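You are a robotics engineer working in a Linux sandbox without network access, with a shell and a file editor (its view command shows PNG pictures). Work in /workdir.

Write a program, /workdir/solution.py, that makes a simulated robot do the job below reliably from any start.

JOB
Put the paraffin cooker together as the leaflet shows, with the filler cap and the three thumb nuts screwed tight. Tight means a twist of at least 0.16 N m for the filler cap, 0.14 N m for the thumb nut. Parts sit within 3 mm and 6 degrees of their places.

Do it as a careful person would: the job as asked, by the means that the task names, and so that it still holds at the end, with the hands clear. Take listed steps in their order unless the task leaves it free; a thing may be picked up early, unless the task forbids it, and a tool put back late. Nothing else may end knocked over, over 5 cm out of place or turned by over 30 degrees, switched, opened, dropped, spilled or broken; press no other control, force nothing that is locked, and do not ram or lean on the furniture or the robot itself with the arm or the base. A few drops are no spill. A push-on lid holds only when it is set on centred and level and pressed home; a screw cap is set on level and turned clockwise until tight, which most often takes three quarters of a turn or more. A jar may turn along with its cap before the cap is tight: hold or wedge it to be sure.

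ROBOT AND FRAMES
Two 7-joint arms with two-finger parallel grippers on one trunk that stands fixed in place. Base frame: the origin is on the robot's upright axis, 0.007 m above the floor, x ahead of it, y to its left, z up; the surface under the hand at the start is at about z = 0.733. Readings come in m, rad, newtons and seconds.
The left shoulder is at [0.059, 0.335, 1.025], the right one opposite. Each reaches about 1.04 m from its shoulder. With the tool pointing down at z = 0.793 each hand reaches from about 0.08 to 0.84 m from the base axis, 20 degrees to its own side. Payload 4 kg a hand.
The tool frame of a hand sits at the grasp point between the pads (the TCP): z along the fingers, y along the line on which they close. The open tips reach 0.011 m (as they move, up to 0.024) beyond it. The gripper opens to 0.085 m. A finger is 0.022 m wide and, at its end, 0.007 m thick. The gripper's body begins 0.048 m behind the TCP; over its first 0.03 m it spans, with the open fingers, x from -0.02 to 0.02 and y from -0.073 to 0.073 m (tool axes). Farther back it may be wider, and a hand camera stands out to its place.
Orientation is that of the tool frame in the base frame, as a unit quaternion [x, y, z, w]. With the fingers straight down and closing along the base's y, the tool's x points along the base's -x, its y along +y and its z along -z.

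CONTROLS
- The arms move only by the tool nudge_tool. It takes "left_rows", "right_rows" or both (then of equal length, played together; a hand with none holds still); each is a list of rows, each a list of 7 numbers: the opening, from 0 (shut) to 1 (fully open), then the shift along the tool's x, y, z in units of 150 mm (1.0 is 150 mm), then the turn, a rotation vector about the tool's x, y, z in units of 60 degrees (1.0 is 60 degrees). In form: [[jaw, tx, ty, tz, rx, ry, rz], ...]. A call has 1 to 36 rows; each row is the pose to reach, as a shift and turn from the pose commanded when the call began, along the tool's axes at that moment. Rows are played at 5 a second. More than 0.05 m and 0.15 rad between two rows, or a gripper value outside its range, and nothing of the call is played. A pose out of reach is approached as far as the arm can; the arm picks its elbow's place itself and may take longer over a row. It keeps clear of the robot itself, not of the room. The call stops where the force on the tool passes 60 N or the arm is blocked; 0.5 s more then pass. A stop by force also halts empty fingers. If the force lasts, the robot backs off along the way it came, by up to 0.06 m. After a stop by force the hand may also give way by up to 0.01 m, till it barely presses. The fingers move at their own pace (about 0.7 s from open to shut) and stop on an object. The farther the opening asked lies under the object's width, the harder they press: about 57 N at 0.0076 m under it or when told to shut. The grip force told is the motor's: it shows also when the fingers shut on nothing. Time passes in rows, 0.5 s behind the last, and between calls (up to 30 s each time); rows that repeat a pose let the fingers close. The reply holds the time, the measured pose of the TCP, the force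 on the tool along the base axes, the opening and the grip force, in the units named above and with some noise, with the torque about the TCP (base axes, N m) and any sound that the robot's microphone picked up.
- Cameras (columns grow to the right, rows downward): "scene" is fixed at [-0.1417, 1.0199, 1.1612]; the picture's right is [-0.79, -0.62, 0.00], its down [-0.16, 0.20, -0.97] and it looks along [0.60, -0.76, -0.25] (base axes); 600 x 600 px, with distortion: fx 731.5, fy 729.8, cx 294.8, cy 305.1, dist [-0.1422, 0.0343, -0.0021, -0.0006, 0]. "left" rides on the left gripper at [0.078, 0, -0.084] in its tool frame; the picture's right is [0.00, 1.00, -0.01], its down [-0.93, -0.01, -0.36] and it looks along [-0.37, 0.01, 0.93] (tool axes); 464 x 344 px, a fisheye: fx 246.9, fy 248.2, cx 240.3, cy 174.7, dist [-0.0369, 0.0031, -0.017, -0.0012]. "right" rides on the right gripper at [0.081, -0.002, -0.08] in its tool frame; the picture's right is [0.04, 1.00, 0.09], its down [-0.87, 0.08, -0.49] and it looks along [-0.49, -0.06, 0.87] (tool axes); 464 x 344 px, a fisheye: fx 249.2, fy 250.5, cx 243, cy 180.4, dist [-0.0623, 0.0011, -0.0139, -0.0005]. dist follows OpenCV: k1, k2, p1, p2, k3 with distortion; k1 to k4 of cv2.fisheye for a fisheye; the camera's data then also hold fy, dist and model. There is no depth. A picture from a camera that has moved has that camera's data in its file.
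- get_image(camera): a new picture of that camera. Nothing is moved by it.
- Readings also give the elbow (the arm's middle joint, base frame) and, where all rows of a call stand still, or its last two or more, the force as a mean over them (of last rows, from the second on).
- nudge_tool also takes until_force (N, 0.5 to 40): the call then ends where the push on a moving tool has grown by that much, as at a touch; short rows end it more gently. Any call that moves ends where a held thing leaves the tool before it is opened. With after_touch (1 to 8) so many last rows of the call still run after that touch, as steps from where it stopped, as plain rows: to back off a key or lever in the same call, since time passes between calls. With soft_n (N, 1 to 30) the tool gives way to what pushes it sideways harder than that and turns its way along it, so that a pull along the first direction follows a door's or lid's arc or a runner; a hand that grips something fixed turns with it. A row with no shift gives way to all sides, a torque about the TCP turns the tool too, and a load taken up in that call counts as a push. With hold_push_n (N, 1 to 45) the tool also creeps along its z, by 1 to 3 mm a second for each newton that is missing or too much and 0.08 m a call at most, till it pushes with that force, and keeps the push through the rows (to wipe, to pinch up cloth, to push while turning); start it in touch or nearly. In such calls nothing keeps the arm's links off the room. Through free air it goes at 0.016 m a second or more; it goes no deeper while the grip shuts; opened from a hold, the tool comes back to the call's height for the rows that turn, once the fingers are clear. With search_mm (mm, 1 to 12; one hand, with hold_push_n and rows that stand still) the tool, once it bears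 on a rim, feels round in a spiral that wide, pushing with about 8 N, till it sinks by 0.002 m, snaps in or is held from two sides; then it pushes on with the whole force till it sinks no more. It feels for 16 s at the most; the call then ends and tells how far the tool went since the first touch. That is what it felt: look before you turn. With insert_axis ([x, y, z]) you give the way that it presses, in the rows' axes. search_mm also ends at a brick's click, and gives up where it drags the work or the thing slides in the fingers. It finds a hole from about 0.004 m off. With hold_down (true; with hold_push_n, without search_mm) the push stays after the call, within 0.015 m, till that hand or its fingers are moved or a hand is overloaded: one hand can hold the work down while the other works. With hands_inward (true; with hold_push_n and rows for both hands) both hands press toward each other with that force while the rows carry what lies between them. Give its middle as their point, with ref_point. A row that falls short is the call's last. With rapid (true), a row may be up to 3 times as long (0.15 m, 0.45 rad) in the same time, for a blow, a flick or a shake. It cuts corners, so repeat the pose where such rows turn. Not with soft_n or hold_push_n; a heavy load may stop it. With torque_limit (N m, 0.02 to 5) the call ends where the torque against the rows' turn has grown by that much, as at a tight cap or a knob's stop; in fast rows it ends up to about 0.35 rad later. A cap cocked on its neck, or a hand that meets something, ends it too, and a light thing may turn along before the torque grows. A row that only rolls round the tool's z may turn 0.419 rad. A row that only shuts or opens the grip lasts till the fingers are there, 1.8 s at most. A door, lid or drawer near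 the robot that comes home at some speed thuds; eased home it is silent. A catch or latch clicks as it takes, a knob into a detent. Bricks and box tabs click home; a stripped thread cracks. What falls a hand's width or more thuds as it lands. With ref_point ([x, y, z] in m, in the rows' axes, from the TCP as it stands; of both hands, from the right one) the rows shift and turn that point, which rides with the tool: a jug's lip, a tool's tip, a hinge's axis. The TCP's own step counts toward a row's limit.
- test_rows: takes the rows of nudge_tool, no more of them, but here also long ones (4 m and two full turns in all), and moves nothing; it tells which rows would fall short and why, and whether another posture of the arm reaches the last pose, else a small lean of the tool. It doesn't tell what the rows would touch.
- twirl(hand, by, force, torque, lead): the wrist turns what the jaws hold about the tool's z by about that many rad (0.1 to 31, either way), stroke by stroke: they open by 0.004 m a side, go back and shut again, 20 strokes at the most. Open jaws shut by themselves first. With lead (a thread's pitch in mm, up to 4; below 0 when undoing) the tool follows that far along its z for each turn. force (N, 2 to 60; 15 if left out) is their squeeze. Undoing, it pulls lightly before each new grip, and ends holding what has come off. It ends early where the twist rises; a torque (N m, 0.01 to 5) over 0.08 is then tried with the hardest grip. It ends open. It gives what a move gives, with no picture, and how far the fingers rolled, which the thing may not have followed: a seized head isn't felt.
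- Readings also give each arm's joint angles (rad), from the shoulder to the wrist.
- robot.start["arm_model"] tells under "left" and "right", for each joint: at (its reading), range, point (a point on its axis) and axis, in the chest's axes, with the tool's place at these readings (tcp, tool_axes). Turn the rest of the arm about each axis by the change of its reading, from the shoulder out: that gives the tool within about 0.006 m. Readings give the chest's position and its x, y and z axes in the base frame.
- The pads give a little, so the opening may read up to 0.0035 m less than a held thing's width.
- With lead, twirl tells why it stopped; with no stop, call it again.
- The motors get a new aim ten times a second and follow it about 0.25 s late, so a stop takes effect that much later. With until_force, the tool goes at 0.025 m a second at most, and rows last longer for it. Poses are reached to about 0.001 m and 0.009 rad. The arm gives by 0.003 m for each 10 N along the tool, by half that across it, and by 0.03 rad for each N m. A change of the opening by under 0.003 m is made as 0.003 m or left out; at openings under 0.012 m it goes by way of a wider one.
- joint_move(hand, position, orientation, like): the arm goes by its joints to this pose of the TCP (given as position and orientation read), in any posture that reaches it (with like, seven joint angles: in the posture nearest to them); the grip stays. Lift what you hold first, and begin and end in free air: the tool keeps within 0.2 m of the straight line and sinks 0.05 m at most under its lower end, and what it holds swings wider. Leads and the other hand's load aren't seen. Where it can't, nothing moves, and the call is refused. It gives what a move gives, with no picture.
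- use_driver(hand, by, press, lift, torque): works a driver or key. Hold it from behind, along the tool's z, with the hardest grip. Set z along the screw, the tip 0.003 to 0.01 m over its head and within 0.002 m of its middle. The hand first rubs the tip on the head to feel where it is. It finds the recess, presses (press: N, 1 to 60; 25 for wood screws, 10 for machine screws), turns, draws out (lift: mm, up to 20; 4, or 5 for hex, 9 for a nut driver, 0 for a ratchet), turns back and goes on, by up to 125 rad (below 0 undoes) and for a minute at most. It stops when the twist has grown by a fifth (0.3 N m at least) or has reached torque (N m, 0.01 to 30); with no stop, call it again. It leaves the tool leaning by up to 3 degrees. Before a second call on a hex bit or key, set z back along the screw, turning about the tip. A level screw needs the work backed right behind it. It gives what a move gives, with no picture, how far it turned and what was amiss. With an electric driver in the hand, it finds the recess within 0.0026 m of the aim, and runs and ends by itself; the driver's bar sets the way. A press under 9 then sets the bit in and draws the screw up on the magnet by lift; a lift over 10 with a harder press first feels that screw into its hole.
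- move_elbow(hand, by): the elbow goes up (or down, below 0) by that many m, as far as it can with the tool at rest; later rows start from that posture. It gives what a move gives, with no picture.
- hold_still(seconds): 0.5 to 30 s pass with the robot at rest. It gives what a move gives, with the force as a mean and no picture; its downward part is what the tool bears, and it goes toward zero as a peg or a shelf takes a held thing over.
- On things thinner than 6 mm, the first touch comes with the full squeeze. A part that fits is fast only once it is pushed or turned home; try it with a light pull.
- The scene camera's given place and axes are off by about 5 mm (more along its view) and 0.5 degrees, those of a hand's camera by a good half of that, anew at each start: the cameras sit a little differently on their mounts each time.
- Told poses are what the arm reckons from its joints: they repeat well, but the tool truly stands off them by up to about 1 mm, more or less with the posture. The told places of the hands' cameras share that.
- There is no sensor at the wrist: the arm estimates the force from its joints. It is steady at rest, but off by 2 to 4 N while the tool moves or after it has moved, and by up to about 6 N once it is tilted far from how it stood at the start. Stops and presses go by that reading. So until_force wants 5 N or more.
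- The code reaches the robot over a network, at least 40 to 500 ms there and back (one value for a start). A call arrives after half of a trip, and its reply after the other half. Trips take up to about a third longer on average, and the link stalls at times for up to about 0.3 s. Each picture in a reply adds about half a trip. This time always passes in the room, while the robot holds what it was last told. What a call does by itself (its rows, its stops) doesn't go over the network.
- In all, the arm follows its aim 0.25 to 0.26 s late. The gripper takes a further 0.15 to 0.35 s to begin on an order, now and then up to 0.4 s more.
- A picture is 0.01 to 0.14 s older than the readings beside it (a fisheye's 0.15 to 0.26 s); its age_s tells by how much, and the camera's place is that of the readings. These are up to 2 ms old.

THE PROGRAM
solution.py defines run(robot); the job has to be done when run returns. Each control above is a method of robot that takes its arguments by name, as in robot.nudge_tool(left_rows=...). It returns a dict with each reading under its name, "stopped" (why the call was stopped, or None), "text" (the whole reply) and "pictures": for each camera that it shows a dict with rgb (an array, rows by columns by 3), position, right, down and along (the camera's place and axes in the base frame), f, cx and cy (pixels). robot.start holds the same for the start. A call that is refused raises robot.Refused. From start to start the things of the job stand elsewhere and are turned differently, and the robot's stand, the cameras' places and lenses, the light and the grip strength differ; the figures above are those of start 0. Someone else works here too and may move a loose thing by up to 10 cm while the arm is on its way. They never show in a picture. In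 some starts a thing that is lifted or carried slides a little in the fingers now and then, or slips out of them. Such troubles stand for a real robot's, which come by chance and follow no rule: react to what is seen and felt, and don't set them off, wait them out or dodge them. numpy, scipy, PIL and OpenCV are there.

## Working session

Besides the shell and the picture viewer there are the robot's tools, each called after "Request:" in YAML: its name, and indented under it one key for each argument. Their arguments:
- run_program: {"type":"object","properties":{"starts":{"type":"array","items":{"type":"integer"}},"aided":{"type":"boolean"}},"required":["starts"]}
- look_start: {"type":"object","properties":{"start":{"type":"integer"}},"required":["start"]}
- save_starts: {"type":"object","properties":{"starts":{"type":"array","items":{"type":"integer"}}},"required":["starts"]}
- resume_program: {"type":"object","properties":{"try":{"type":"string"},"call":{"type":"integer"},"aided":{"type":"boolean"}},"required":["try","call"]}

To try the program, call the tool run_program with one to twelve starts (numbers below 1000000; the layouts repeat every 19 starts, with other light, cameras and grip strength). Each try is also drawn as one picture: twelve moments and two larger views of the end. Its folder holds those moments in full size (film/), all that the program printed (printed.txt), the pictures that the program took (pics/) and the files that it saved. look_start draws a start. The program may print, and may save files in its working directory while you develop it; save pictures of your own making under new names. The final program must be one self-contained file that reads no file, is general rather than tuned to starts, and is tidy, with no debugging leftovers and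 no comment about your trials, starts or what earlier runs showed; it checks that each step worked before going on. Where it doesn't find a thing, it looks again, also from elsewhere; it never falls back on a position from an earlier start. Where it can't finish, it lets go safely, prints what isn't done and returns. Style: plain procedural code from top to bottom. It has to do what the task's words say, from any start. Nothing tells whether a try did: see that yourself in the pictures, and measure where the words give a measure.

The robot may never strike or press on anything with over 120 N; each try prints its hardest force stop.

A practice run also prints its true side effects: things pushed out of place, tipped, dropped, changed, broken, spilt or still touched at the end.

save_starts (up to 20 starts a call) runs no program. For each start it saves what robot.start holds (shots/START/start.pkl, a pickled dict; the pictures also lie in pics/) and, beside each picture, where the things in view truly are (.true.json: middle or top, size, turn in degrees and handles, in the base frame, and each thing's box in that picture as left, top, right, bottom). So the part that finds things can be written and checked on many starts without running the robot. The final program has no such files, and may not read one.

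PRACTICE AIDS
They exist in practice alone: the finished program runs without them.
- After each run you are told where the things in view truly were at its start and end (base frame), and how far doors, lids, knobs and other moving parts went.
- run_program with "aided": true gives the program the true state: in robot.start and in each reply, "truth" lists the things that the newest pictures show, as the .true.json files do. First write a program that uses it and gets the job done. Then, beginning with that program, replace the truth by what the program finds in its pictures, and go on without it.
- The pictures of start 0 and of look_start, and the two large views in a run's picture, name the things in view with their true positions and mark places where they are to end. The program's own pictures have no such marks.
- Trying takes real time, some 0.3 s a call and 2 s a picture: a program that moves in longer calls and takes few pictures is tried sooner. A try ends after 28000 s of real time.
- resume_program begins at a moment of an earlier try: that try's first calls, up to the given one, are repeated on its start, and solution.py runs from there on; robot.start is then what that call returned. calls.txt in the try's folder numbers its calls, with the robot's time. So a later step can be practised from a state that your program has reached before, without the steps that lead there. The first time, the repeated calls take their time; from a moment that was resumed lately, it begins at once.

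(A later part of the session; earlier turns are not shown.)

```bash
cd /workdir/dev; cat src/g_work.py
```

```text
# ---------------------------------------------------------------- handling parts

def pick(job, hand, part, grip):
    """Looks at a loose part from close by, takes it in this grip and lifts it."""
    park(job, OTHER[hand])
    job.jaw[hand] = width(job, part.kind) + PICK_GAP
    check_around(job, hand, middle(job, part))
    stations = overhead(job, hand, middle(job, part), 0.15), shifted(part.pose @ grip, 0.02 * UP)
    views = [look_from(job, hand, pose) for pose in stations]
    see_loose(job, part, views)
    for up in (0.012, 0):
        if not move(job, hand, shifted(part.pose @ grip, up * UP), step=0.005, rest=2 * (up == 0), until_force=10):
            break
    if difference(measured(job, hand), part.pose @ grip)[0] > 0.0025:
        raise Trouble(f"the fingers met something beside the {part.kind}")
    views.append(snapshot(job, hand))
    see_loose(job, part, views)
    close_on(job, hand, width(job, part.kind), part.kind)
    job.loose = [other for other in job.loose if other is not part]
    job.held[hand], part.home, part.taken = part, part.pose, measured(job, hand)
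    held = inverse(tool_at(job, views[-1])) @ part.pose
    square_to_pads = turn(np.cross(held[:3, 2], held[:3, 2] * (1, 0, 1)))
    part.pose = frame((held[0, 3], inverse(grip)[1, 3], held[2, 3]), square_to_pads @ held[:3, :3])
    rise(job, hand, 0.025, step=0.01)
    if not see_held(job, hand, snapshot(job, hand)) or abs(part.home[2, 2]) < 0.9:
        inspect(job, hand)


def release(job, hand):
    part, job.held[hand] = job.held[hand], None
    set_jaw(job, hand, release_width(job, part.kind))
    return part


def lower(job, hand, goal):
    """Lowers the tool toward the goal till it bears on something. Tells how far above the goal that is."""
    above = (measured(job, hand) - goal)[2, 3]
    for up in [up for up in (0.03, 0.012) if up < above - 0.012] + [-0.005]:
        if not move(job, hand, shifted(goal, up * UP), step=0.005 if up > 0 else 0.002, until_force=7):
            break
    return (measured(job, hand) - goal)[2, 3]


def best_release(job, hand, goal, drop, laid=False):
    """Which of the tool's poses for letting the held part go at its goal is the least awkward."""
    part = job.held[hand]
    poses = releases(job, part.kind, inverse(part.pose), shifted(goal, 0.004 * UP), laid)
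    cost = costs(job, poses, release_width(job, part.kind), obstacles(job), drop - 0.01)[HANDS.index(hand)]
    if cost.min() == np.inf:
        raise Trouble(f"the hand has no room to put the {part.kind} down")
    return cost.argmin()


def put(job, hand, step):
    """Carries the held part over its seat, lines it up by sight and lowers it in."""
    part, inspected = job.held[hand], False

    def goal(up):
        return shifted(releases(job, part.kind, inverse(part.pose), job.tank @ step.seat)[best], up * UP)

    for offset in ((0, 0, 0),) * 3 + ((1, 0, 0), (-1, 0, 0), (0, 1, 0), (0, -1, 0)):
        best = best_release(job, hand, job.tank @ step.seat, step.drop)
        view = look_from(job, hand, goal(step.mouth + 0.02))
        steady = see_held(job, hand, view)
        if not see_tank(job, hand, [view]):
            seek_tank(job, hand)
            continue
        move(job, hand, goal(step.mouth + 0.012), step=0.015, rest=2)
        view = snapshot(job, hand)
        see_tank(job, hand, [view])
        if see_held(job, hand, view) or steady or inspected:
            aside = frame(0.0012 * np.array(offset))
            for up in (0.008, 0.005, 0.003):
                move(job, hand, aside @ goal(step.mouth + up))
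            if any(lower(job, hand, aside @ goal(0)) < step.slack for _ in range(2)):
                release(job, hand)
                return
            move(job, hand, aside @ goal(step.mouth + 0.012), step=0.015, rest=2)
        if not any(offset):
            inspect(job, hand)
            inspected = True
    raise Trouble(f"the {part.kind} does not go into its place")


def look_at_seat(job, hand, step):
    """The pose, in the tank's axes, of a part that sits in or on the step's seat; None if it is empty."""
    shape, spot = job.shapes[step.kind], apply(job.tank @ step.seat, height(job.shapes[step.kind]) * UP)
    job.jaw[hand] = max(job.jaw[hand], release_width(job, step.kind))
    travel(job, hand, measured(job, hand))
    job.jaw[hand] = 0.06
    views = [look_from(job, hand, pose) for pose in round_about(job, hand, spot + 0.045 * UP, (-0.9, 0.9))]
    if not see_tank(job, hand, views):
        seek_tank(job, hand)
    spread = (0.0005, 0.0005, 0.001, 0.02, 0.02, 0) if step.kind == "wick" else (0.002, 0.002, 0.003, 0.03, 0.03, 0.01)
    pose, matches = locate(job, views, shape, job.tank @ step.seat, spread, (6, 4, 3, 2, 1.5)[3 * (step.kind == "wick"):],
                           placed_shape(cooker_shape(job), job.tank).solids)
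    return inverse(job.tank) @ pose if support(matches) > 0.9 * LEAST_SUPPORT[step.kind] else None


def close_on(job, hand, grasp, name):
    if abs(set_jaw(job, hand, 0) - grasp) > 0.003:
        raise Trouble(f"the fingers did not close on the {name}")


def reach_cooker(job, hand, grip, away):
    """Brings the open hand to a grip that is given in the tank's axes, by sight, from this far away."""
    travel(job, hand, shifted(job.tank @ grip, away))
    for share, step in ((1, 0.015), (0, 0.005)):
        if not see_tank(job, hand, [snapshot(job, hand)]):
            raise Trouble("the tank is no longer where it was")
        if not move(job, hand, shifted(job.tank @ grip, share * away), step, rest=2, until_force=12):
            raise Trouble("the fingers met something on the cooker")


def turn_tank(job, angle):
    _, hand, handle, grip = plan_turning(job, angle)
    park(job, OTHER[hand])
    job.jaw[hand] = release_width(job, handle)
    reach_cooker(job, hand, grip, 0.04 * UP)
    backlash = 0.055 * np.sign(angle) if handle == "tubes" else 0
    if not backlash:
        close_on(job, hand, width(job, handle), handle)
    arc = np.linspace(0, angle + backlash, int(abs(angle) / 0.07))
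    play(job, hand, [job.tank @ spun(share) @ grip for share in (*arc, arc[-1], arc[-1], angle)])
    job.tank = job.tank @ spun(bearing((inverse(job.tank) @ measured(job, hand) @ inverse(grip))[:3, 0]))
    set_jaw(job, hand, release_width(job, handle))
    rise(job, hand, 0.04, step=0.008)
    if not see_tank(job, hand, [snapshot(job, hand)]):
        seek_tank(job, hand)


def arranged(job, planner):
    """The planner's plan, after turning the tank if that makes the work much easier."""
    plan, tank = planner(), job.tank
    best = plan[0], 0
    for angle in np.radians((30, -30, 60, -60, 90, -90, 120, -120)):
        cost = 3 + abs(angle) / 2
        if cost + 3 < best[0] and plan_turning(job, angle)[0] < np.inf:
            job.tank = tank @ spun(angle)
            best = min(best, (cost + planner()[0], angle), key=lambda option: option[0])
            job.tank = tank
    if best[1]:
        turn_tank(job, best[1])
        plan = planner()
    return plan


def screw(job, part):
    """Turns a cap or nut down with one hand, stroke by stroke, while the other holds the cooker."""
    lead, needed = THREADS[part.kind]
    seat = shifted(part.pose, -job.size * lead * needed * UP)
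    cost, *plan = arranged(job, lambda: plan_screwing(job, part, seat))
    if cost == np.inf:
        raise Trouble(f"the hands have no room to screw the {part.kind} on")
    hand, grips, hold, opening = plan
    holder, wide = OTHER[hand], width(job, part.kind) + STROKE_GAP
    park(job, hand)
    job.jaw[holder] = opening
    reach_cooker(job, holder, hold, (drawn_back(job.tank @ hold) - job.tank @ hold)[:3, 3])
    close_on(job, holder, opening - PICK_GAP, "cooker")
    job.jaw[hand] = wide
    reach_cooker(job, hand, grips[0], 0.025 * UP)
    poses, turned, stiff = list(job.tank @ grips), 0.0, 0
    while stiff < 3 and turned < 1.5 * needed + 8:
        close_on(job, hand, width(job, part.kind), part.kind)
        play(job, hand, poses[:0:-3][::-1], rapid=True, torque_limit=TWIST)
        reached = int(np.argmin([difference(measured(job, hand), pose)[1] for pose in poses]))
        stiff = stiff + 1 if "torque" in (job.reply["stopped"] or "") and reached < 12 else 0
        turned += 0.1 * reached
        job.jaw[hand] = wide
        play(job, hand, [measured(job, hand)] + poses[:reached:3][::-1], rapid=True)
    part.pose = seat
    rise(job, hand, 0.03)
    set_jaw(job, holder, opening)
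    move(job, holder, drawn_back(measured(job, holder)), step=0.02)
    park(job, holder)
    job.fitted.pop()
    look_at_seat(job, hand, SimpleNamespace(kind=part.kind, seat=seat))
    job.fitted.append(part)
    print(part.kind, "turned", round(turned, 1), "stiff", stiff)


# ---------------------------------------------------------------- the job

# In the leaflet's order: the part, its places on the tank, and the heights of its seat and of the way in (mm).
LEAFLET = (("cap", [(NECK_CIRCLE, 0)], 63.3, 72.2), ("wick", TUBES, 63.0, TUBE_TOP),
           ("narrow sleeve", [(0, 0)], TANK_TOP, 102.0), ("wide sleeve", [(0, 0)], TANK_TOP, 141.5),
           ("chimney", [(0, 0)], TANK_TOP, 141.5), ("spreader", [(0, 0)], 133.7, 141.5),
           ("spacer", RODS, TANK_TOP, ROD_TOP), ("stand", [(0, 0)], 148.2, ROD_TOP), ("nut", RODS, 162.2, ROD_TOP))
# The lead (m a radian) and the turn (rad) that about takes a thread home.
THREADS = {"cap": (0.00052, 4.5), "nut": (0.000145, 45.0)}
TWIST, ATTEMPTS = 0.35, 4


def make_steps(job):
    unit = job.size / 1000
    return [SimpleNamespace(kind=kind, seat=frame(unit * np.array([x, y, z])), mouth=unit * (mouth - z),
                            drop=unit * (max(mouth + 40, ROD_TOP + 30) - z), slack=0.007 if kind == "wick" else 0.004)
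            for kind, places, z, mouth in LEAFLET for x, y in places]


def set_down(job, hand, goal):
    travel(job, hand, goal)
    lower(job, hand, goal)
    part = release(job, hand)
    part.pose = measured(job, hand) @ part.pose
    job.loose.append(part)


def let_go(job):
    """Puts back what the hands hold and draws them away."""
    for hand in HANDS:
        if job.jaw[hand] == 0 and not job.held[hand]:
            set_jaw(job, hand, job.reply[hand + "_opening"] + STROKE_GAP)
            if measured(job, hand)[2, 2] > -0.65:
                move(job, hand, drawn_back(measured(job, hand)), step=0.02)
    for hand in sorted(HANDS, key=lambda hand: (bool(job.held[hand]), -measured(job, hand)[2, 3])):
        part = job.held[hand]
        if part:
            set_down(job, hand, shifted(part.taken, (part.home - part.taken @ part.pose)[:3, 3]))
        park(job, hand)


def fit_part(job, step):
    """Brings a part of the step's kind to its seat."""
    parts = [part for part in job.loose if part.kind == step.kind]
    if not parts:
        raise Trouble(f"no {step.kind} is to be seen")
    cost, *plan = arranged(job, lambda: cheapest(
        plan_transfer(job, part, job.tank @ step.seat, step.drop) for part in parts))
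    if cost == np.inf:
        raise Trouble(f"no hand gets at the {step.kind}")
    hand, part, grip = plan
    pick(job, hand, part, grip)
    put(job, hand, step)
    if look_at_seat(job, hand, step) is None:
        raise Trouble(f"the {step.kind} did not stay in its place")
    part.pose = step.seat
    job.fitted.append(part)


def persist(job, action, *arguments):
    """Does a thing; after trouble it lets go, looks at everything anew and tries again."""
    for job.setbacks in range(ATTEMPTS):
        try:
            if job.setbacks:
                let_go(job)
                take_stock(job)
            return action(job, *arguments)
        except (Trouble, job.robot.Refused) as trouble:
            print(f"Trouble: {trouble}.")
    raise Trouble("trying again did not help")


def new_job(robot):
    start = robot.start
    return SimpleNamespace(
        robot=robot, reply=start, size=1.0, shapes=make_shapes(1.0), table=np.mean(TABLE_LEVELS), calibrated=False,
        tank=frame(), loose=[], fitted=[], clutter=np.zeros((0, 3)), mount={},
        setbacks=0, chance=np.random.default_rng(0),
        fix={hand: np.eye(4) for hand in HANDS}, held={hand: None for hand in HANDS},
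        jaw={hand: start[hand + "_opening"] for hand in HANDS},
        shoulder={hand: np.add(start["chest position"], start["arm_model"][hand]["point"][1]) for hand in HANDS})


def assemble(job):
    for step in make_steps(job)[len(job.fitted):]:
        persist(job, fit_part, step)
        if step.kind in THREADS:
            persist(job, screw, job.fitted[-1])


def run(robot):
    job = new_job(robot)
    try:
        for hand in HANDS:
            rise(job, hand, 1.1 - measured(job, hand)[2, 3], step=0.04)
            unwind(job, hand)
        take_stock(job)
        assemble(job)
    except (Trouble, robot.Refused) as trouble:
        print(f"Stopped: {trouble}. Not done:", ", ".join(step.kind for step in make_steps(job)[len(job.fitted):]))
    let_go(job)
```

```bash
cd /workdir/dev; cat src/b_vision.py src/c_shapes.py
```

```text
# ---------------------------------------------------------------- pictures

def make_view(hand, picture, read, opening):
    axes = np.array([picture["right"], picture["down"], picture["along"]]).T
    return SimpleNamespace(
        hand=hand, read=read, opening=opening, clear=None,
        told=frame(picture["position"], Rotation.from_matrix(axes).as_matrix()),
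        focal=np.array([picture["f"], picture["fy"]]), dist=np.array(picture["dist"]),
        centre=np.array([picture["cx"], picture["cy"]]),
        image=cv2.GaussianBlur(np.float32(picture["rgb"]), (0, 0), 0.6))


def snapshot(job, hand):
    picture = job.robot.get_image(camera=hand)["pictures"][hand]
    return make_view(hand, picture, measured(job, hand), job.reply[hand + "_opening"])


def camera(job, view):
    return view.told @ job.fix[view.hand]


def tool_at(job, view):
    return view.told @ inverse(job.mount[view.hand])


def pixels(view, points):
    """Fisheye projection of points that are given in the camera's axes."""
    radius = np.hypot(points[..., 0], points[..., 1]) + 1e-12
    angle = np.minimum(np.arctan2(radius, points[..., 2]), 1.25)
    square, k = angle * angle, view.dist
    bent = angle * (1 + square * (k[0] + square * (k[1] + square * (k[2] + square * k[3]))))
    return points[..., :2] * (bent / radius)[..., None] * view.focal + view.centre


def project(job, view, points):
    return pixels(view, apply(inverse(camera(job, view)), points))


def sample(image, places, how=cv2.INTER_LINEAR):
    flat = np.float32(places).reshape(len(places), -1, 2)
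    return cv2.remap(image, flat, None, how).reshape(places.shape[:-1] + image.shape[2:])


def corners(low, high):
    return np.array(np.meshgrid(*zip(low, high))).reshape(3, -1).T


def mask_fingers(job, view, mask, tool, opening):
    for low, high in finger_boxes(opening):
        box = corners(low, high)
        box = (box[:, None] + box[None]).reshape(-1, 3) / 2
        hull = cv2.convexHull(np.int32(project(job, view, apply(tool, box)).round()))
        cv2.fillConvexPoly(mask, hull, 0)
        cv2.polylines(mask, [hull], True, 0, 5)


def clear_mask(job, view):
    """The pixels that show the room, not the fingers or the rim of the lens."""
    if view.clear is None:
        view.clear = mask = np.zeros(view.image.shape[:2], np.uint8)
        cv2.circle(mask, np.int32(view.centre).tolist(), int(0.93 * view.focal[0]), 1, -1)
        mask[:3], mask[-3:], mask[:, :3], mask[:, -3:] = 0, 0, 0, 0
        mask_fingers(job, view, mask, tool_at(job, view), view.opening)
    return view.clear


# ---------------------------------------------------------------- outlines

def hidden(points, eye, solids):
    """Which points the upright tubes (x, y, outer, inner, foot, top) hide from the eye."""
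    if not len(solids):
        return np.zeros(len(points), bool)
    x, y, outer, inner, foot, top = np.asarray(solids).T[:, None, :]
    ray = eye - points
    rise = np.where(np.abs(ray[:, 2:]) < 1e-6, 1e-6, ray[:, 2:])
    ends = (foot + 2e-4 - points[:, 2:]) / rise, (top - 2e-4 - points[:, 2:]) / rise
    first, last = np.maximum(np.minimum(*ends), 0), np.minimum(np.maximum(*ends), 1)
    dx, dy = points[:, :1] - x, points[:, 1:2] - y
    a = ray[:, :1] ** 2 + ray[:, 1:2] ** 2 + 1e-12
    b, c = dx * ray[:, :1] + dy * ray[:, 1:2], dx * dx + dy * dy
    near, at_first, at_last = (a * t * t + 2 * b * t + c
                               for t in (np.clip(-b / a, first, last), first, last))
    through = (near < (outer - 2e-4) ** 2) & (np.maximum(at_first, at_last) > (inner + 2e-4) ** 2)
    return (through & (last > first)).any(axis=1)


def outline(shape, eye, focal):
    """Points and tangents of the shape's edges that the eye sees, in the shape's own axes."""
    points, tangents = [], []
    segments = list(shape.lines)
    for x, y, radius, foot, top in shape.walls:
        away = eye[:2] - (x, y)
        if norm(away) > 1.05 * radius:
            for side in (-1, 1):
                rim = (x, y, 0) + radius * heading(bearing(away) + side * np.arccos(radius / norm(away)))
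                segments.append((rim + foot * UP, rim + top * UP))
    for start, end in segments:
        a, b = start - eye, end - eye
        count = min(int(norm(a / norm(a) - b / norm(b)) * focal / 2.5), 40)
        if count:
            points.append(start + np.outer((np.arange(count) + 0.5) / count, end - start))
            tangents.append(np.tile((end - start) / norm(end - start), (count, 1)))
    for x, y, radius, z in shape.rings:
        count = int(np.clip(2.5 * radius * focal / norm(eye - (x, y, z)), 10, 160))
        around = np.arange(count) * 2 * np.pi / count
        cos, sin = np.cos(around), np.sin(around)
        points.append(np.stack([x + radius * cos, y + radius * sin, z + 0 * cos], 1))
        tangents.append(np.stack([-sin, cos, 0 * cos], 1))
    points, tangents = np.concatenate(points), np.concatenate(tangents)
    seen = ~hidden(points, eye, shape.solids)
    return points[seen], tangents[seen]


def match_edges(job, view, shape, placed, span, blockers=(), masked=True):
    """Seeks the picture's edges within span pixels of the shape's, placed in the camera's axes.

    Gives the outline points, their normals and matches in the picture, and how sharp each is.
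    """
    points, tangents = outline(shape, np.linalg.inv(placed)[:3, 3], view.focal[0])
    places = pixels(view, apply(placed, points))
    keep = ((places > 2) & (places < np.array(view.image.shape[1::-1]) - 3)).all(axis=1)
    if masked and keep.any():
        keep &= sample(clear_mask(job, view), places, cv2.INTER_NEAREST) > 0
        eye = camera(job, view)
        keep &= ~hidden(apply(eye @ placed, points), eye[:3, 3], blockers)
    if keep.sum() < 4:
        return None
    points, places = points[keep], places[keep]
    along = pixels(view, apply(placed, points + 1e-4 * tangents[keep])) - places
    along /= np.linalg.norm(along, axis=1, keepdims=True) + 1e-12
    normals = along[:, ::-1] * (1, -1)
    steps = np.arange(-np.ceil(span) - 1, np.ceil(span) + 1.1, 0.5)
    grid = (places[:, None, None] + steps[None, :, None, None] * normals[:, None, None]
            + np.array([-0.7, 0.7])[None, None, :, None] * along[:, None, None])
    colours = sample(view.image, grid, cv2.INTER_CUBIC)
    profile = colours.mean(axis=2)
    across = ((profile[:, 2:] - profile[:, :-2]) ** 2).sum(axis=2)
    lengthwise = ((colours[:, 1:-1, 0] - colours[:, 1:-1, 1]) ** 2).sum(axis=2) / 2
    energy = np.sqrt(across)
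    before, here, after = energy[:, :-2], energy[:, 1:-1], energy[:, 2:]
    offsets = steps[2:-2] + 0.25 * (after - before) / np.maximum(2 * here - before - after, 1e-6)
    floor = (3.0 + 0.035 * profile[:, 2:-2].mean(axis=2)) ** 2
    sharp = np.maximum(across - 3 * lengthwise, 0)[:, 1:-1] / (across[:, 1:-1] + floor)
    sharp *= (here >= before) & (here > after)
    offsets = np.where(sharp > 0, offsets, 0)
    best = (sharp * here ** 0.25 * np.exp(-(offsets / span) ** 2 * 2)).argmax(axis=1)
    each = np.arange(len(best))
    return SimpleNamespace(points=points, normals=normals, offsets=offsets[each, best],
                           places=places, sharp=sharp[each, best], share=keep.mean())


def support(matches):
    """The share of the outline that lies on an edge in the pictures."""
    hits = [m.sharp * np.exp(-(m.offsets / 1.1) ** 2) for m in matches if m]
    return float(np.concatenate(hits).sum() / (sum(map(len, hits)) + 5)) if hits else 0.0


def borne_out(job, views, shape, pose, blockers=()):
    return support([match_edges(job, view, shape, inverse(camera(job, view)) @ pose, 2.0, blockers) for view in views])


def fit(job, sights, place, spread, spans, blockers=()):
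    """Adjusts parameters, from zero and within about spread, till outlines lie on edges.

    sights are pairs of view and shape; place(parameters, view, shape) puts the shape in the
    camera's axes. Gives the parameters and the last matches.
    """
    spread = np.asarray(spread, float)
    values = np.zeros(len(spread))
    for span in (*spans, None):
        matches = [match_edges(job, view, shape, place(values, view, shape), span or 2.0, blockers,
                               shape.name != "pads") for view, shape in sights]
        if span is None or not any(matches):
            return values, matches
        slopes = []
        for (view, shape), m in zip(sights, matches):
            if m:
                moved = [apply(place(values + step, view, shape), m.points)
                         for step in np.diag(spread) * 1e-3]
                slopes.append(((pixels(view, np.array(moved)) - m.places) * m.normals).sum(2).T * 1e3)
        slopes = np.concatenate(slopes)
        offsets = np.concatenate([m.offsets for m in matches if m])
        sharp = np.concatenate([m.sharp for m in matches if m])
        step = np.zeros(len(spread))
        for width in (1.0, 0.6, 0.4, 0.4):
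            weights = sharp ** 2 / (1 + ((offsets - slopes @ step) / (width * span)) ** 2) ** 2
            weighted = slopes.T * weights
            step = np.linalg.solve(weighted @ slopes + np.eye(len(spread)),
                                   weighted @ offsets - values / spread)
        values = values + step * spread


def nudged(pose, values):
    """The pose shifted by the first three values and turned about its origin by the others."""
    return frame(pose[:3, 3] + values[:3], turn(values[3:6]) @ pose[:3, :3])


def locate(job, views, shape, guess, spread, spans, blockers=()):
    """The shape's pose near a guess, and the matches that bear it out."""
    backs = {id(view): inverse(camera(job, view)) for view in views}
    values, matches = fit(job, [(view, shape) for view in views],
                          lambda v, view, _: backs[id(view)] @ nudged(guess, v),
                          np.maximum(spread, 1e-6), spans, blockers)
    return nudged(guess, values), matches


# ---------------------------------------------------------------- shapes

def tip_reach(opening):
    """How far the finger tips stand beyond the TCP."""
    return np.sqrt(0.05715 ** 2 - (opening / 2 - 0.0049) ** 2) - 0.0325


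def finger_boxes(opening):
    """Boxes (low and high corner, in tool axes) around the fingers and their links."""
    half, tip = opening / 2, tip_reach(opening)
    one_side = [((-0.011, half, tip - 0.038), (0.011, half + 0.0075, tip)),
                ((-0.008, half + 0.0075, tip - 0.038), (0.008, half + 0.015, tip - 0.002)),
                ((-0.018, half + 0.001, tip - 0.054), (0.018, half + 0.018, tip - 0.038)),
                ((-0.014, half + 0.018, tip - 0.066), (0.014, half + 0.034, tip - 0.043)),
                ((-0.0195, 0.6 * half, -0.08), (0.0195, 0.063 + 0.25 * half, tip - 0.058))]
    boxes = [((-0.0375, -0.0375, -0.11), (0.0375, 0.0375, -0.075))]
    for (x0, y0, z0), (x1, y1, z1) in one_side:
        boxes += [((x0, y0, z0), (x1, y1, z1)), ((x0, -y1, z0), (x1, -y0, z1))]
    return np.array(boxes)


WRIST_BOXES = np.array([((0.062, -0.022, -0.120), (0.110, 0.022, -0.073)),
                        ((0.030, -0.012, -0.135), (0.075, 0.012, -0.095)),
                        ((-0.068, -0.025, -0.130), (-0.030, 0.025, -0.072)),
                        ((-0.046, -0.046, -0.310), (0.046, 0.046, -0.100)),
                        ((-0.015, -0.064, -0.098), (0.015, 0.064, -0.080)),
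                        ((0.030, -0.050, -0.175), (0.092, 0.050, -0.130))])

# Each part as a stack of tubes: outer radius, inner radius, foot and top, in mm at nominal size.
PROFILES = {
    "cap": [(14.0, 0, 0, 15.3)],
    "wick": [(3.5, 0, 0, 17.6), (6.1, 0, 17.6, 31.1), (3.7, 0, 31.1, 39.6)],
    "narrow sleeve": [(26.5, 24.0, 0, 81.5)],
    "wide sleeve": [(49.2, 46.55, 0, 81.5)],
    "chimney": [(61.3, 58.8, 0, 84.2)],
    "spreader": [(22.0, 0, 0, 7.6), (29.7, 0, 7.6, 9.2), (6.9, 0, 12.0, 24.6)],
    "spacer": [(7.1, 3.9, 0, 88.2)],
    "nut": [(7.0, 3.6, 0, 3.6), (11.3, 3.6, 3.6, 14.7)],
}
TANK_TOP, TUBE_TOP, ROD_TOP = 60.0, 80.0, 169.2
TUBE_CIRCLE, ROD_CIRCLE, NECK_CIRCLE = 37.4, 86.25, 85.15
STAND_THICKNESS = 7.4


def around(radius, degrees):
    return [tuple(radius * heading(np.radians(d))[:2]) for d in degrees]


TUBES = around(TUBE_CIRCLE, range(30, 360, 60))
RODS = around(ROD_CIRCLE, (60, 180, 300))


def make_shape(name, size, solids=(), rings=(), walls=(), lines=()):
    unit = size / 1000
    solids = np.reshape(solids, (-1, 6)) * unit
    return SimpleNamespace(name=name, solids=solids, skin=skin(solids),
                           rings=np.reshape(rings, (-1, 4)) * unit,
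                           walls=np.reshape(walls, (-1, 5)) * unit,
                           lines=np.reshape(lines, (-1, 2, 3)) * unit)


def rims(solids):
    return [(x, y, radius, z) for x, y, outer, inner, foot, top in solids
            for radius in (outer, inner) if radius for z in (foot, top)]


def tank_shape(size):
    solids = [(0, 0, 105.2, 0, 0, 53.7), (0, 0, 100.65, 0, 53.7, TANK_TOP),
              (0, 0, 57.2, 51.9, TANK_TOP, 67.9), (0, 0, 21.95, 0, TANK_TOP, 67.9),
              (NECK_CIRCLE, 0, 9.7, 0, TANK_TOP, 72.2)]
    solids += [(x, y, 6.9, 4.05, TANK_TOP, TUBE_TOP) for x, y in TUBES]
    rings = [(x, y, radius, top) for x, y, outer, inner, _, top in solids
             for radius in (outer, inner) if radius]
    rings += [(NECK_CIRCLE, 0, 8.1, 72.2)] + [(x, y, 1.8, ROD_TOP) for x, y in RODS]
    solids += [(x, y, 2.67, 0, TANK_TOP, ROD_TOP - 1) for x, y in RODS]
    walls = [(x, y, outer, foot, top) for x, y, outer, _, foot, top in solids[4:]]
    return make_shape("tank", size, solids, rings, walls)


def stand_shape(size):
    solids = [(0, 0, 76.3, 65.4, 0, STAND_THICKNESS)]
    solids += [(x, y, 10.9, 4.8, 0, STAND_THICKNESS) for x, y in RODS]
    rings, lines = rims(solids), []
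    for angle in np.radians([0, 120, 240]):
        along, across = heading(angle), 2.6 * heading(angle + np.pi / 2)
        lines += [(46 * along + side + 27.5 * UP, 86 * along + side + 27.5 * UP)
                  for side in (across, -across)]
        solids += [(*(r * along)[:2], 2.6, 0, 7 + abs(r - 68) / 2, 27.4) for r in range(44, 90, 4)]
    return make_shape("stand", size, solids, rings, lines=lines)


def make_shapes(size):
    shapes = {"tank": tank_shape(size), "stand": stand_shape(size)}
    for kind, profile in PROFILES.items():
        solids = [(0, 0, *tube) for tube in profile]
        walls = [(0, 0, outer, foot, top) for outer, _, foot, top in profile]
        shapes[kind] = make_shape(kind, size, solids, rims(solids), walls)
    return shapes


def pads_shape(opening):
    half, tip = 500 * opening, 1000 * tip_reach(opening)
    lines = []
    for y in (-half, half):
        out = np.sign(y)
        lines += [((9.45, y + out, tip - 1.4), (9.45, y + 6.5 * out, tip - 1.4)),
                  ((10.9, y, tip - 3), (10.9, y, tip - 35))]
        if opening > 0.04:
            lines += [((8.5, y, tip), (-8.5, y, tip)), ((-10.9, y, tip - 3), (-10.9, y, tip - 35))]
    return make_shape("pads", 1.0, lines=lines)


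def placed_shape(shape, pose):
    """The shape after a shift and a turn about the vertical."""
    def carried(rows, heights):
        rows = rows.copy()
        rows[:, :2] = rows[:, :2] @ pose[:2, :2].T + pose[:2, 3]
        rows[:, -heights:] += pose[2, 3]
        return rows
    return SimpleNamespace(name=shape.name, solids=carried(shape.solids, 2), rings=carried(shape.rings, 1),
                           walls=carried(shape.walls, 2), lines=apply(pose, shape.lines))


def joined(shapes):
    return SimpleNamespace(name=shapes[0].name, **{
        key: np.concatenate([getattr(shape, key) for shape in shapes])
        for key in ("solids", "rings", "walls", "lines")})


def cooker_shape(job, but=None):
    """The tank with all that has been put on it."""
    return joined([job.shapes["tank"]] + [placed_shape(job.shapes[part.kind], part.pose)
                                          for part in job.fitted if part is not but])


def marks_shape(job, beyond):
    """Only those things on the cooker that stand farther off its axis: they tell how it is turned."""
    shape = cooker_shape(job)
    shape.rings, shape.walls = (rows[np.hypot(rows[:, 0], rows[:, 1]) > beyond] for rows in (shape.rings, shape.walls))
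    return shape


def height(shape):
    return shape.solids[:, 5].max()


def girth(shape):
    return (np.hypot(*shape.solids[:, :2].T) + shape.solids[:, 2]).max()


def on_its_side(shape, way=1):
    """The shape's pose when it lies with its middle over the origin."""
    return frame(girth(shape) * UP, turn([0, way * np.pi / 2, 0])) @ frame(-height(shape) / 2 * UP)


def on_its_head(shape):
    return frame(height(shape) * UP, turn([0, np.pi, 0]))


def skin(solids):
    """Points spread over the sides and tops of tubes."""
    points = [np.zeros((0, 3))]
    for x, y, outer, inner, foot, top in solids:
        circles = [(outer, z) for z in np.linspace(foot, top, int((top - foot) / 0.012) + 2)]
        circles += [(radius, top) for radius in np.arange(inner, outer, 0.012)]
        for radius, z in circles:
            turns = np.linspace(0, 2 * np.pi, int(radius * 800) + 4, endpoint=False)
            points.append(np.stack([x + radius * np.cos(turns), y + radius * np.sin(turns), z + 0 * turns], 1))
    return np.concatenate(points)
```

```bash
cd /workdir/dev; cat src/e_find.py src/f_look.py
```

```text
# ---------------------------------------------------------------- finding things

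COUNTS = {"stand": 1, "chimney": 1, "wide sleeve": 1, "narrow sleeve": 1, "spreader": 1,
          "spacer": 3, "cap": 1, "nut": 3, "wick": 6}
LEAST_SUPPORT = {"tank": 0.3, "stand": 0.3, "chimney": 0.33, "wide sleeve": 0.33, "narrow sleeve": 0.38,
                 "spreader": 0.47, "spacer": 0.35, "cap": 0.4, "nut": 0.36, "wick": 0.27}
TABLE_LEVELS = np.arange(0.716, 0.765, 0.006)
BASES = (0.0, 0.006, 0.012)
CELL, COARSE = 0.0015, 8
MAP_CORNER, MAP_BLOCKS = np.array([0.12, -0.84]), np.array([92, 140])


def top_view(job, view, z, low, high):
    """A picture laid onto the level z between two blocks of the map, and how squarely it sees each cell."""
    blocks = np.mgrid[low[0]:high[0], low[1]:high[1]].transpose(1, 2, 0)
    points = np.insert(MAP_CORNER + CELL * (COARSE * (blocks + 0.5) - 0.5), 2, z, axis=2)
    ray = camera(job, view)[:3, 3] - points
    worth = ray[..., 2:] ** 4 / np.linalg.norm(ray, axis=2, keepdims=True) ** 6
    fine = cv2.resize(np.float32(np.dstack([project(job, view, points), worth])), None, fx=COARSE, fy=COARSE)
    places = fine[..., :2].copy()
    return sample(view.image, places), fine[..., 2] * sample(clear_mask(job, view), places, cv2.INTER_NEAREST)


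def edge_map(job, views, z):
    """The edges on which the views agree at the level z, as complex numbers of twice their direction."""
    edges, weights = np.zeros(MAP_BLOCKS * COARSE, np.complex64), np.full(MAP_BLOCKS * COARSE, 2.0, np.float32)
    for view in views:
        eye = camera(job, view)[:3, 3]
        low, high = (np.clip((eye[:2] + side * (eye[2] - z) - MAP_CORNER) // (CELL * COARSE), 0, MAP_BLOCKS)
                     .astype(int) for side in (-0.9, 0.9))
        if (high > low).all():
            image, worth = top_view(job, view, z, low, high)
            dx, dy = (cv2.Sobel(image, -1, *order, scale=1 / 8) for order in ((0, 1), (1, 0)))
            xx, yy, xy, light = (cv2.transform(term, np.ones((1, 3))) for term in (dx * dx, dy * dy, dx * dy, image))
            window = tuple(slice(a, b) for a, b in zip(low * COARSE, high * COARSE))
            edges[window] += (xx - yy + 2j * xy) * (worth / (xx + yy + (3 + 0.012 * light) ** 2))
            weights[window] += worth
    return edges / weights


def likely_poses(job, views, shape, rests, count, maps):
    """The poses, among shifted copies of the resting poses, whose outline best suits the edge maps."""
    scores = []
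    for rest in rests:
        points, tangents = outline(shape, apply(inverse(rest), rest[:3, 3] + 0.3 * UP), 700)
        points, tangents = apply(rest, points), tangents @ rest[:3, :3].T
        levels = np.round(points[:, 2] / 0.006).astype(int)
        cells = np.round(points[:, :2] / CELL).astype(int)
        half = np.abs(cells).max()
        score = np.zeros(MAP_BLOCKS * COARSE, np.float32)
        for level in np.unique(levels):
            if level not in maps:
                maps[level] = edge_map(job, views, level * 0.006)
            kernel, own = np.zeros((2 * half + 1,) * 2, complex), levels == level
            np.add.at(kernel, tuple((cells[own] + half).T), -(tangents[own] @ (1, 1j, 0)) ** 2 / len(points))
            for half_of in (np.real, np.imag):
                score += cv2.filter2D(half_of(maps[level]).copy(), -1, half_of(kernel).copy())
        scores.append(score)
    best, which = np.max(scores, axis=0), np.argmax(scores, axis=0)
    peaks = np.argwhere((best == cv2.dilate(best, np.ones((13, 13)))) & (best > 0.04))
    peaks = peaks[np.argsort(-best[tuple(peaks.T)])[:count]]
    return [shifted(rests[which[tuple(peak)]], np.append(MAP_CORNER + CELL * peak, 0)) for peak in peaks]


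def best_views(job, views, point, blockers=(), count=4):
    """The views that show a point from nearest by."""
    def shows(view):
        return (sample(clear_mask(job, view), project(job, view, point[None]), cv2.INTER_NEAREST)[0]
                and not hidden(point[None], camera(job, view)[:3, 3], blockers)[0])
    return sorted(filter(shows, views), key=lambda view: norm((view.told[:3, 3] - point) * (2, 2, 1)))[:count]


def facing(job, views, pose):
    """The tank's pose, turned by those sixths of a turn that put neck and rods where they are seen."""
    marks = marks_shape(job, 0.06)
    return max((pose @ spun(angle) for angle in np.radians(range(0, 360, 60))), key=lambda turned: support(
        locate(job, views, marks, turned, (0.001, 0.001, 0.003, 0, 0, 0.02), (3, 2))[1]))


def search_tank(job, views, levels):
    """How well the views bear out the tank where they show it best, and its pose there."""
    shape, found = cooker_shape(job), [(0.0, job.tank)]
    for guess in likely_poses(job, views, shape, [frame(z * UP) for z in levels], 2, {}):
        near = best_views(job, views, guess[:3, 3] + 0.1 * UP, count=2)
        tries = [locate(job, near, shape, guess @ spun(angle), (0.004, 0.004, 0.006, 0, 0, 0.06), (4, 3, 2))
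                 for angle in np.radians(range(0, 120, 10))]
        pose = max(tries, key=lambda result: support(result[1]))[0]
        near = best_views(job, views, pose[:3, 3] + 0.1 * UP, count=5)
        pose, matches = locate(job, near, shape, pose, (0.003, 0.003, 0.005, 0, 0, 0.03), (3, 2))
        found.append((support(matches), facing(job, near, pose)))
    return max(found, key=lambda result: result[0])


def calibrate(job, views):
    """Fits the tank's pose and size, and how the cameras truly sit, to views of the tank and the pads."""
    number = {id(view): i for i, view in enumerate(views)}

    def fix(values, hand):
        return nudged(np.eye(4), values[7 + 6 * HANDS.index(hand):])

    def place(values, view, shape):
        if shape.name == "pads":
            return inverse(job.mount[view.hand] @ fix(values, view.hand))
        tank = shifted(nudged(job.tank, values), values[19 + 3 * number[id(view)]:][:3])
        tank[:3, :3] *= 1 + values[6]
        return inverse(view.told @ fix(values, view.hand)) @ tank

    spread = ([0.005] * 3 + [1e-6, 1e-6, 0.03, 0.025] + [0.002, 0.002, 0.004, 0.006, 0.006, 0.006] * 2
              + [0.0003] * 3 * len(views))
    sights = [(view, shape) for view in views for shape in (job.shapes["tank"], pads_shape(view.opening))]
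    values, matches = fit(job, sights, place, spread, (7, 6, 5, 4, 3, 2, 2, 1.5))
    job.tank, job.size = nudged(job.tank, values), job.size * (1 + values[6])
    job.fix = {hand: fix(values, hand) for hand in HANDS}
    job.shapes = make_shapes(job.size)
    return support(matches[::2])


def stereo_points(job, pair):
    """The points in the room that two views, taken side by side, both show."""
    eyes = [camera(job, view)[:3, 3] for view in pair]
    base, focal = norm(eyes[1] - eyes[0]), 200
    right = (eyes[1] - eyes[0]) / base
    down = np.cross(camera(job, pair[0])[:3, 2], right)
    axes = np.array([right, down / norm(down), np.cross(right, down) / norm(down)])
    rows, columns = np.mgrid[:340, :580]
    rays = np.dstack([(columns - 330) / focal, (rows - 170) / focal, np.ones(rows.shape)]) @ axes
    places = [project(job, view, eye + rays) for view, eye in zip(pair, eyes)]
    images = [np.uint8(sample(view.image, at)) for view, at in zip(pair, places)]
    masks = [sample(clear_mask(job, view), at, cv2.INTER_NEAREST) > 0 for view, at in zip(pair, places)]
    disparity = cv2.StereoSGBM_create(0, 128, 5, 600, 2400, disp12MaxDiff=1, uniquenessRatio=15,
                                      speckleWindowSize=100, speckleRange=1).compute(*images) / 16
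    texture = cv2.blur(np.abs(cv2.Sobel(images[0], cv2.CV_32F, 1, 0, scale=1 / 8)).sum(axis=2), (3, 3))
    sure = (disparity > 20) & (texture > 9) & masks[0]
    sure &= np.take_along_axis(masks[1], np.clip(columns - disparity, 0, columns).astype(int), axis=1)
    return eyes[0] + rays[sure] * (focal * base / disparity[sure])[:, None]


def find_clutter(job, pairs):
    """Points on whatever stands up from the table, where two pairs of views agree on them."""
    voxels = [np.unique(np.round((stereo_points(job, pair) - job.table * UP) / 0.008), axis=0) for pair in pairs]
    voxels, votes = np.unique(np.concatenate(voxels), axis=0, return_counts=True)
    voxels = voxels[(votes > 1) & (voxels[:, 2] > 2)]
    crowded = KDTree(voxels).query_ball_point(voxels, 2.5, return_length=True) > 4
    return voxels[crowded] * 0.008 + job.table * UP


def middle(job, part):
    return apply(part.pose, height(job.shapes[part.kind]) / 2 * UP)


def gaps(points, others):
    """How far each point lies from the nearest of the others, seen from above."""
    return KDTree(others[:, :2]).query(points[:, :2])[0]


def standing(job, but=None):
    """The tubes that can hide a loose part from a camera."""
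    shapes = [placed_shape(job.shapes[part.kind], part.pose) for part in job.loose
              if part is not but and upright(part.pose)]
    return joined([placed_shape(cooker_shape(job), job.tank)] + shapes).solids


def has_room(job, part):
    """Whether nothing known takes up the place where a part seems to be."""
    points = apply(part.pose, job.shapes[part.kind].skin)
    taller = job.clutter[job.clutter[:, 2] > max(points[:, 2].max() + 0.012, job.table + 0.055)]
    known = obstacles(job, part, clutter=False)
    return np.median(gaps(points, known)) > 0.007 and (gaps(taller, points) < 0.012).sum() < 4


def size_up(job, views, part, guesses):
    """Puts the part at the pose, near one of the guesses, that the views bear out best."""
    shape, blockers = job.shapes[part.kind], standing(job, part)
    views = best_views(job, views, middle(job, part) + 0.01 * UP, blockers, 5)
    spread = (0.002, 0.002, 0.002, 0, 0, 0.08 * (part.kind == "stand" or abs(part.pose[2, 2]) < 0.99))
    tries = [locate(job, views, shape, guess, spread, (3, 2, 1.5), blockers) for guess in guesses]
    part.score, part.pose = max(((support(matches), pose) for pose, matches in tries), key=lambda t: t[0])


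def missing(job, kind):
    return COUNTS[kind] - sum(part.kind == kind for part in job.loose + job.fitted)


def candidates(job, views, kind, maps):
    """Upright parts of this kind, wherever the views may show one."""
    shape = job.shapes[kind]
    bases = job.table + np.array(BASES if girth(shape) < 0.04 else (0,))
    rests = [frame(z * UP) @ spun(angle) for z in bases
             for angle in np.radians(range(0, 120 if kind == "stand" else 1, 8))]
    parts = [SimpleNamespace(kind=kind, pose=pose)
             for pose in likely_poses(job, views, shape, rests, 6 + 6 * COUNTS[kind], maps)]
    parts = [part for part in parts if has_room(job, part)]
    for part in parts:
        size_up(job, views, part, [shifted(part.pose, (z - part.pose[2, 3]) * UP) for z in bases])
    return parts


def search_parts(job, views):
    """Seeks in the views all parts whose places are not known, the large ones first."""
    maps = {}
    for kinds in (list(COUNTS)[:6], list(COUNTS)[6:]):
        parts = [part for kind in kinds if missing(job, kind) for part in candidates(job, views, kind, maps)]
        for part in sorted(parts, key=lambda part: -part.score):
            if missing(job, part.kind) and part.score > LEAST_SUPPORT[part.kind] and has_room(job, part):
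                job.loose.append(part)
                job.clutter = job.clutter[gaps(job.clutter, apply(part.pose, job.shapes[part.kind].skin)) > 0.016]


# ---------------------------------------------------------------- looking

# Rows of camera stations over the table: x, height and lean.
SURVEYS = (((0.44, 0.33, 0.1), (0.58, 0.35, 0.4), (0.72, 0.44, 0.6)),
           ((0.38, 0.30, 0.1), (0.51, 0.31, 0.3), (0.64, 0.31, 0.45), (0.76, 0.33, 0.6)))
BEHIND_CAMERA = frame([-0.08, 0, 0.084])


def look_from(job, hand, pose):
    travel(job, hand, pose)
    return snapshot(job, hand)


def survey(job, stations):
    """Pictures of the whole table, and the pairs of them that were taken side by side."""
    views, pairs = [], []
    for hand in HANDS:
        park(job, OTHER[hand])
        job.jaw[hand] = FULL_OPENING
        for number, (x, above, lean) in enumerate(stations):
            row = [look_from(job, hand, frame([x, y, job.table + above], attitude(0, lean)) @ BEHIND_CAMERA)
                   for y in SIDE[hand] * np.linspace(0.55, 0.05, 6)[::(-1) ** number]]
            views += row
            pairs += zip(row, row[1:])
        if hand not in job.mount:
            mounts = np.array([inverse(view.read) @ view.told for view in views if view.hand == hand])
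            job.mount[hand] = frame(np.median(mounts[:, :3, 3], axis=0),
                                    Rotation.from_matrix(mounts[:, :3, :3]).mean().as_matrix())
    return views, pairs


def round_about(job, hand, point, rolls):
    """Poses with the fingers at a point, as nearly straight down as the arm can, and the wrist rolled by each angle."""
    yaw = outward(job, hand, point)
    over = min((frame(point - 0.1 * lean * heading(yaw), attitude(yaw, lean)) for lean in LEANS),
               key=lambda pose: strain(job, hand, shifted(pose, 0.04 * UP)) + 5 * pose[2, 2])
    return [over @ spun(roll) for roll in rolls]


def look_at_tank(job, hand):
    """Three pictures from over the tank, with the wrist rolled between them."""
    park(job, OTHER[hand])
    point = job.tank[:3, 3] + 0.22 * UP - 0.035 * heading(outward(job, hand, job.tank[:3, 3]))
    views = []
    for pose, opening in zip(round_about(job, hand, point, (-1.5, 0, 1.5)), (FULL_OPENING, 0.05, 0.02)):
        if not job.held[hand]:
            job.jaw[hand] = opening
        views.append(look_from(job, hand, pose))
    return views


def take_stock(job):
    """Finds the tank, the loose parts and what else stands about; looks twice if a thing is missing."""
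    views, pairs = [], []
    for stations in SURVEYS:
        more_views, more_pairs = survey(job, stations)
        views, pairs = views + more_views, pairs + more_pairs
        score, pose = search_tank(job, views, [job.table] if job.calibrated else TABLE_LEVELS)
        if score < 0.25:
            continue
        job.tank = pose
        if not job.calibrated:
            close = look_at_tank(job, "right") + look_at_tank(job, "left")
            job.tank = facing(job, close, job.tank)
            far = [view for hand in HANDS for view in best_views(
                job, [view for view in views if view.hand == hand], pose[:3, 3] + 0.06 * UP, count=5)[::2]]
            calibrate(job, close + far)
            job.tank = facing(job, close, job.tank)
            job.calibrated = calibrate(job, close + far) > 0.5
            if not job.calibrated:
                continue
            job.table, views = job.tank[2, 3], views + close
        job.loose, job.clutter = [], find_clutter(job, pairs)
        job.clutter = job.clutter[gaps(job.clutter, obstacles(job, clutter=False)) > 0.02]
        search_parts(job, views)
        if not any(missing(job, kind) for kind in COUNTS):
            break
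    if score < 0.25 or not job.calibrated:
        raise Trouble("the tank is not to be seen")


def see_tank(job, hand, views):
    """Corrects the tank's pose by the views. Tells whether they show it about where it was."""
    part, spread = job.held[hand], (0.003, 0.003, 0.0003, 0, 0, 0.02)
    blockers = placed_shape(job.shapes[part.kind], measured(job, hand) @ part.pose).solids if part else ()
    shape, marks = cooker_shape(job), marks_shape(job, 0.02)
    pose = shifted(job.tank, (job.table - job.tank[2, 3]) * UP)
    pose = locate(job, views, shape, pose, spread, (6, 4, 3), blockers)[0]
    pose = max((pose @ spun(angle) for angle in np.radians(range(-12, 13))),
               key=lambda turned: borne_out(job, views, marks, turned, blockers))
    pose, matches = locate(job, views, shape, pose, spread, (3, 2, 1.5), blockers)
    if support(matches) > LEAST_SUPPORT["tank"]:
        job.tank = pose
    return support(matches) > LEAST_SUPPORT["tank"]


def seek_tank(job, hand):
    score, pose = search_tank(job, look_at_tank(job, hand), [job.table])
    if score < LEAST_SUPPORT["tank"]:
        raise Trouble("the tank is no longer where it was")
    job.tank = pose


def overhead(job, hand, point, above):
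    """A pose with the camera this far above the point, and as nearly straight over it as the arm can."""
    yaw = outward(job, hand, point)
    options = [(20 * back / above + abs(lean - 0.4),
                frame(point + above * UP - back * heading(yaw), attitude(yaw, lean)) @ BEHIND_CAMERA)
               for back in np.linspace(0, above, 11) for lean in LEANS]
    return min(options, key=lambda option: option[0] + strain(job, hand, shifted(option[1], 0.04 * UP)))[1]


def check_around(job, hand, point):
    """Looks whether the large things round a point still stand where they did."""
    view = look_from(job, hand, overhead(job, hand, point, 0.32))
    things = [(cooker_shape(job), job.tank, ())]
    things += [(job.shapes[part.kind], part.pose, standing(job, part)) for part in job.loose]
    for shape, pose, blockers in things:
        if girth(shape) > 0.02 and norm((pose[:3, 3] - point)[:2]) < 0.2 + girth(shape):
            found, matches = locate(job, [view], shape, pose, (0.002, 0.002, 0.001, 0, 0, 0.02), (3, 2), blockers)
            if matches[0] and matches[0].share > 0.5 and support(matches) < 0.55 * LEAST_SUPPORT[shape.name]:
                raise Trouble(f"the {shape.name} is no longer where it was")


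def see_loose(job, part, views):
    """Corrects a loose part's pose by close views."""
    spread = (0.003, 0.003, 0.002, 0, 0, 0.05 * (part.kind == "stand" or abs(part.pose[2, 2]) < 0.9))
    part.pose, matches = locate(job, views, job.shapes[part.kind], part.pose, spread, (5, 4, 3, 2, 1.5),
                                standing(job, part))
    if min(support(matches), 1.3 * support(matches[-1:]) if matches[-1] else 1) < 0.85 * LEAST_SUPPORT[part.kind]:
        raise Trouble(f"the {part.kind} is no longer where it was")


def slid(part, values):
    """The held part's pose in the tool's axes after a shift and a turn about the middle of the pads."""
    pads = frame(0.017 * UP)
    return nudged(pads, values) @ inverse(pads) @ part.pose


def leeway(kind):
    """How far a held part may slide and swing; it does not leave the pads."""
    slack = 8 if GRIPS[kind][1] else 1
    return np.array([0.003, 0.0003, 0.003, 0.006 * slack, 0.06, 0.006 * slack])


def see_held(job, hand, view):
    """Tells whether the part sits in the fingers as it is thought to. A large one is followed where it swings."""
    part, back = job.held[hand], inverse(job.mount[hand] @ job.fix[hand])
    shape, least, spread = job.shapes[part.kind], LEAST_SUPPORT[part.kind], leeway(part.kind)
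    if girth(shape) < 0.04:
        return abs(max(np.arange(-0.01, 0.0101, 0.0005), key=lambda x: support(
            [match_edges(job, view, shape, back @ shifted(part.pose, (x, 0, 0)), 2.0)]))) < 0.0022

    def fitted(start):
        values, matches = fit(job, [(view, shape)], lambda v, *_: back @ slid(part, start + v), spread, (7, 5, 3, 2, 1.5))
        return support(matches), slid(part, start + values)

    score, found = fitted(np.zeros(6))
    if score < 1.5 * least:
        tries = [fitted(start) for start in 1.5 * spread * job.chance.normal(size=(60, 6))]
        score, found = max(tries + [(score + 0.06, found)], key=lambda result: result[0])
    if score > least:
        part.pose = found
    return score > least


def inspect(job, hand):
    """Shows the held part to the other hand's camera, from two sides, to find how it sits in the fingers."""
    part, other = job.held[hand], OTHER[hand]
    shape, spot, yaw = job.shapes[part.kind], np.array([0.42, 0, 1.14]), SIDE[hand] * np.pi / 2
    reach = np.hypot(*apply(part.pose, shape.skin)[:, :2].T).max()
    views = []
    for roll in (0.1, 2.95):
        travel(job, hand, frame(spot, attitude(-SIDE[hand] * roll)))
        if not views:
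            job.jaw[other] = FULL_OPENING
            travel(job, other, frame(spot - (reach + 0.05) * heading(yaw) - 0.085 * UP, attitude(yaw, 1.8)))
        views.append(snapshot(job, other))
        views[-1].holder = measured(job, hand)
        mask_fingers(job, views[-1], clear_mask(job, views[-1]), views[-1].holder, job.reply[hand + "_opening"])
    park(job, other)

    def fitted(start):
        def place(values, view, _):
            error = nudged(frame(spot), values[6:]) @ frame(-spot)
            return inverse(camera(job, view)) @ error @ view.holder @ slid(part, start + values[:6])
        values, matches = fit(job, [(view, shape) for view in views], place,
                              [*leeway(part.kind), 0.001, 0.001, 0.0001, 0.005, 0.005, 0.005], (7, 5, 3, 2, 1.5))
        return support(matches), slid(part, start + values[:6])

    starts = [np.zeros(6), *(2 * leeway(part.kind) * job.chance.normal(size=(60, 6)))]
    score, found = max(map(fitted, starts), key=lambda result: result[0])
    if score < 0.35:
        raise Trouble(f"the {part.kind} does not sit in the fingers as it should")
    part.pose = found
```

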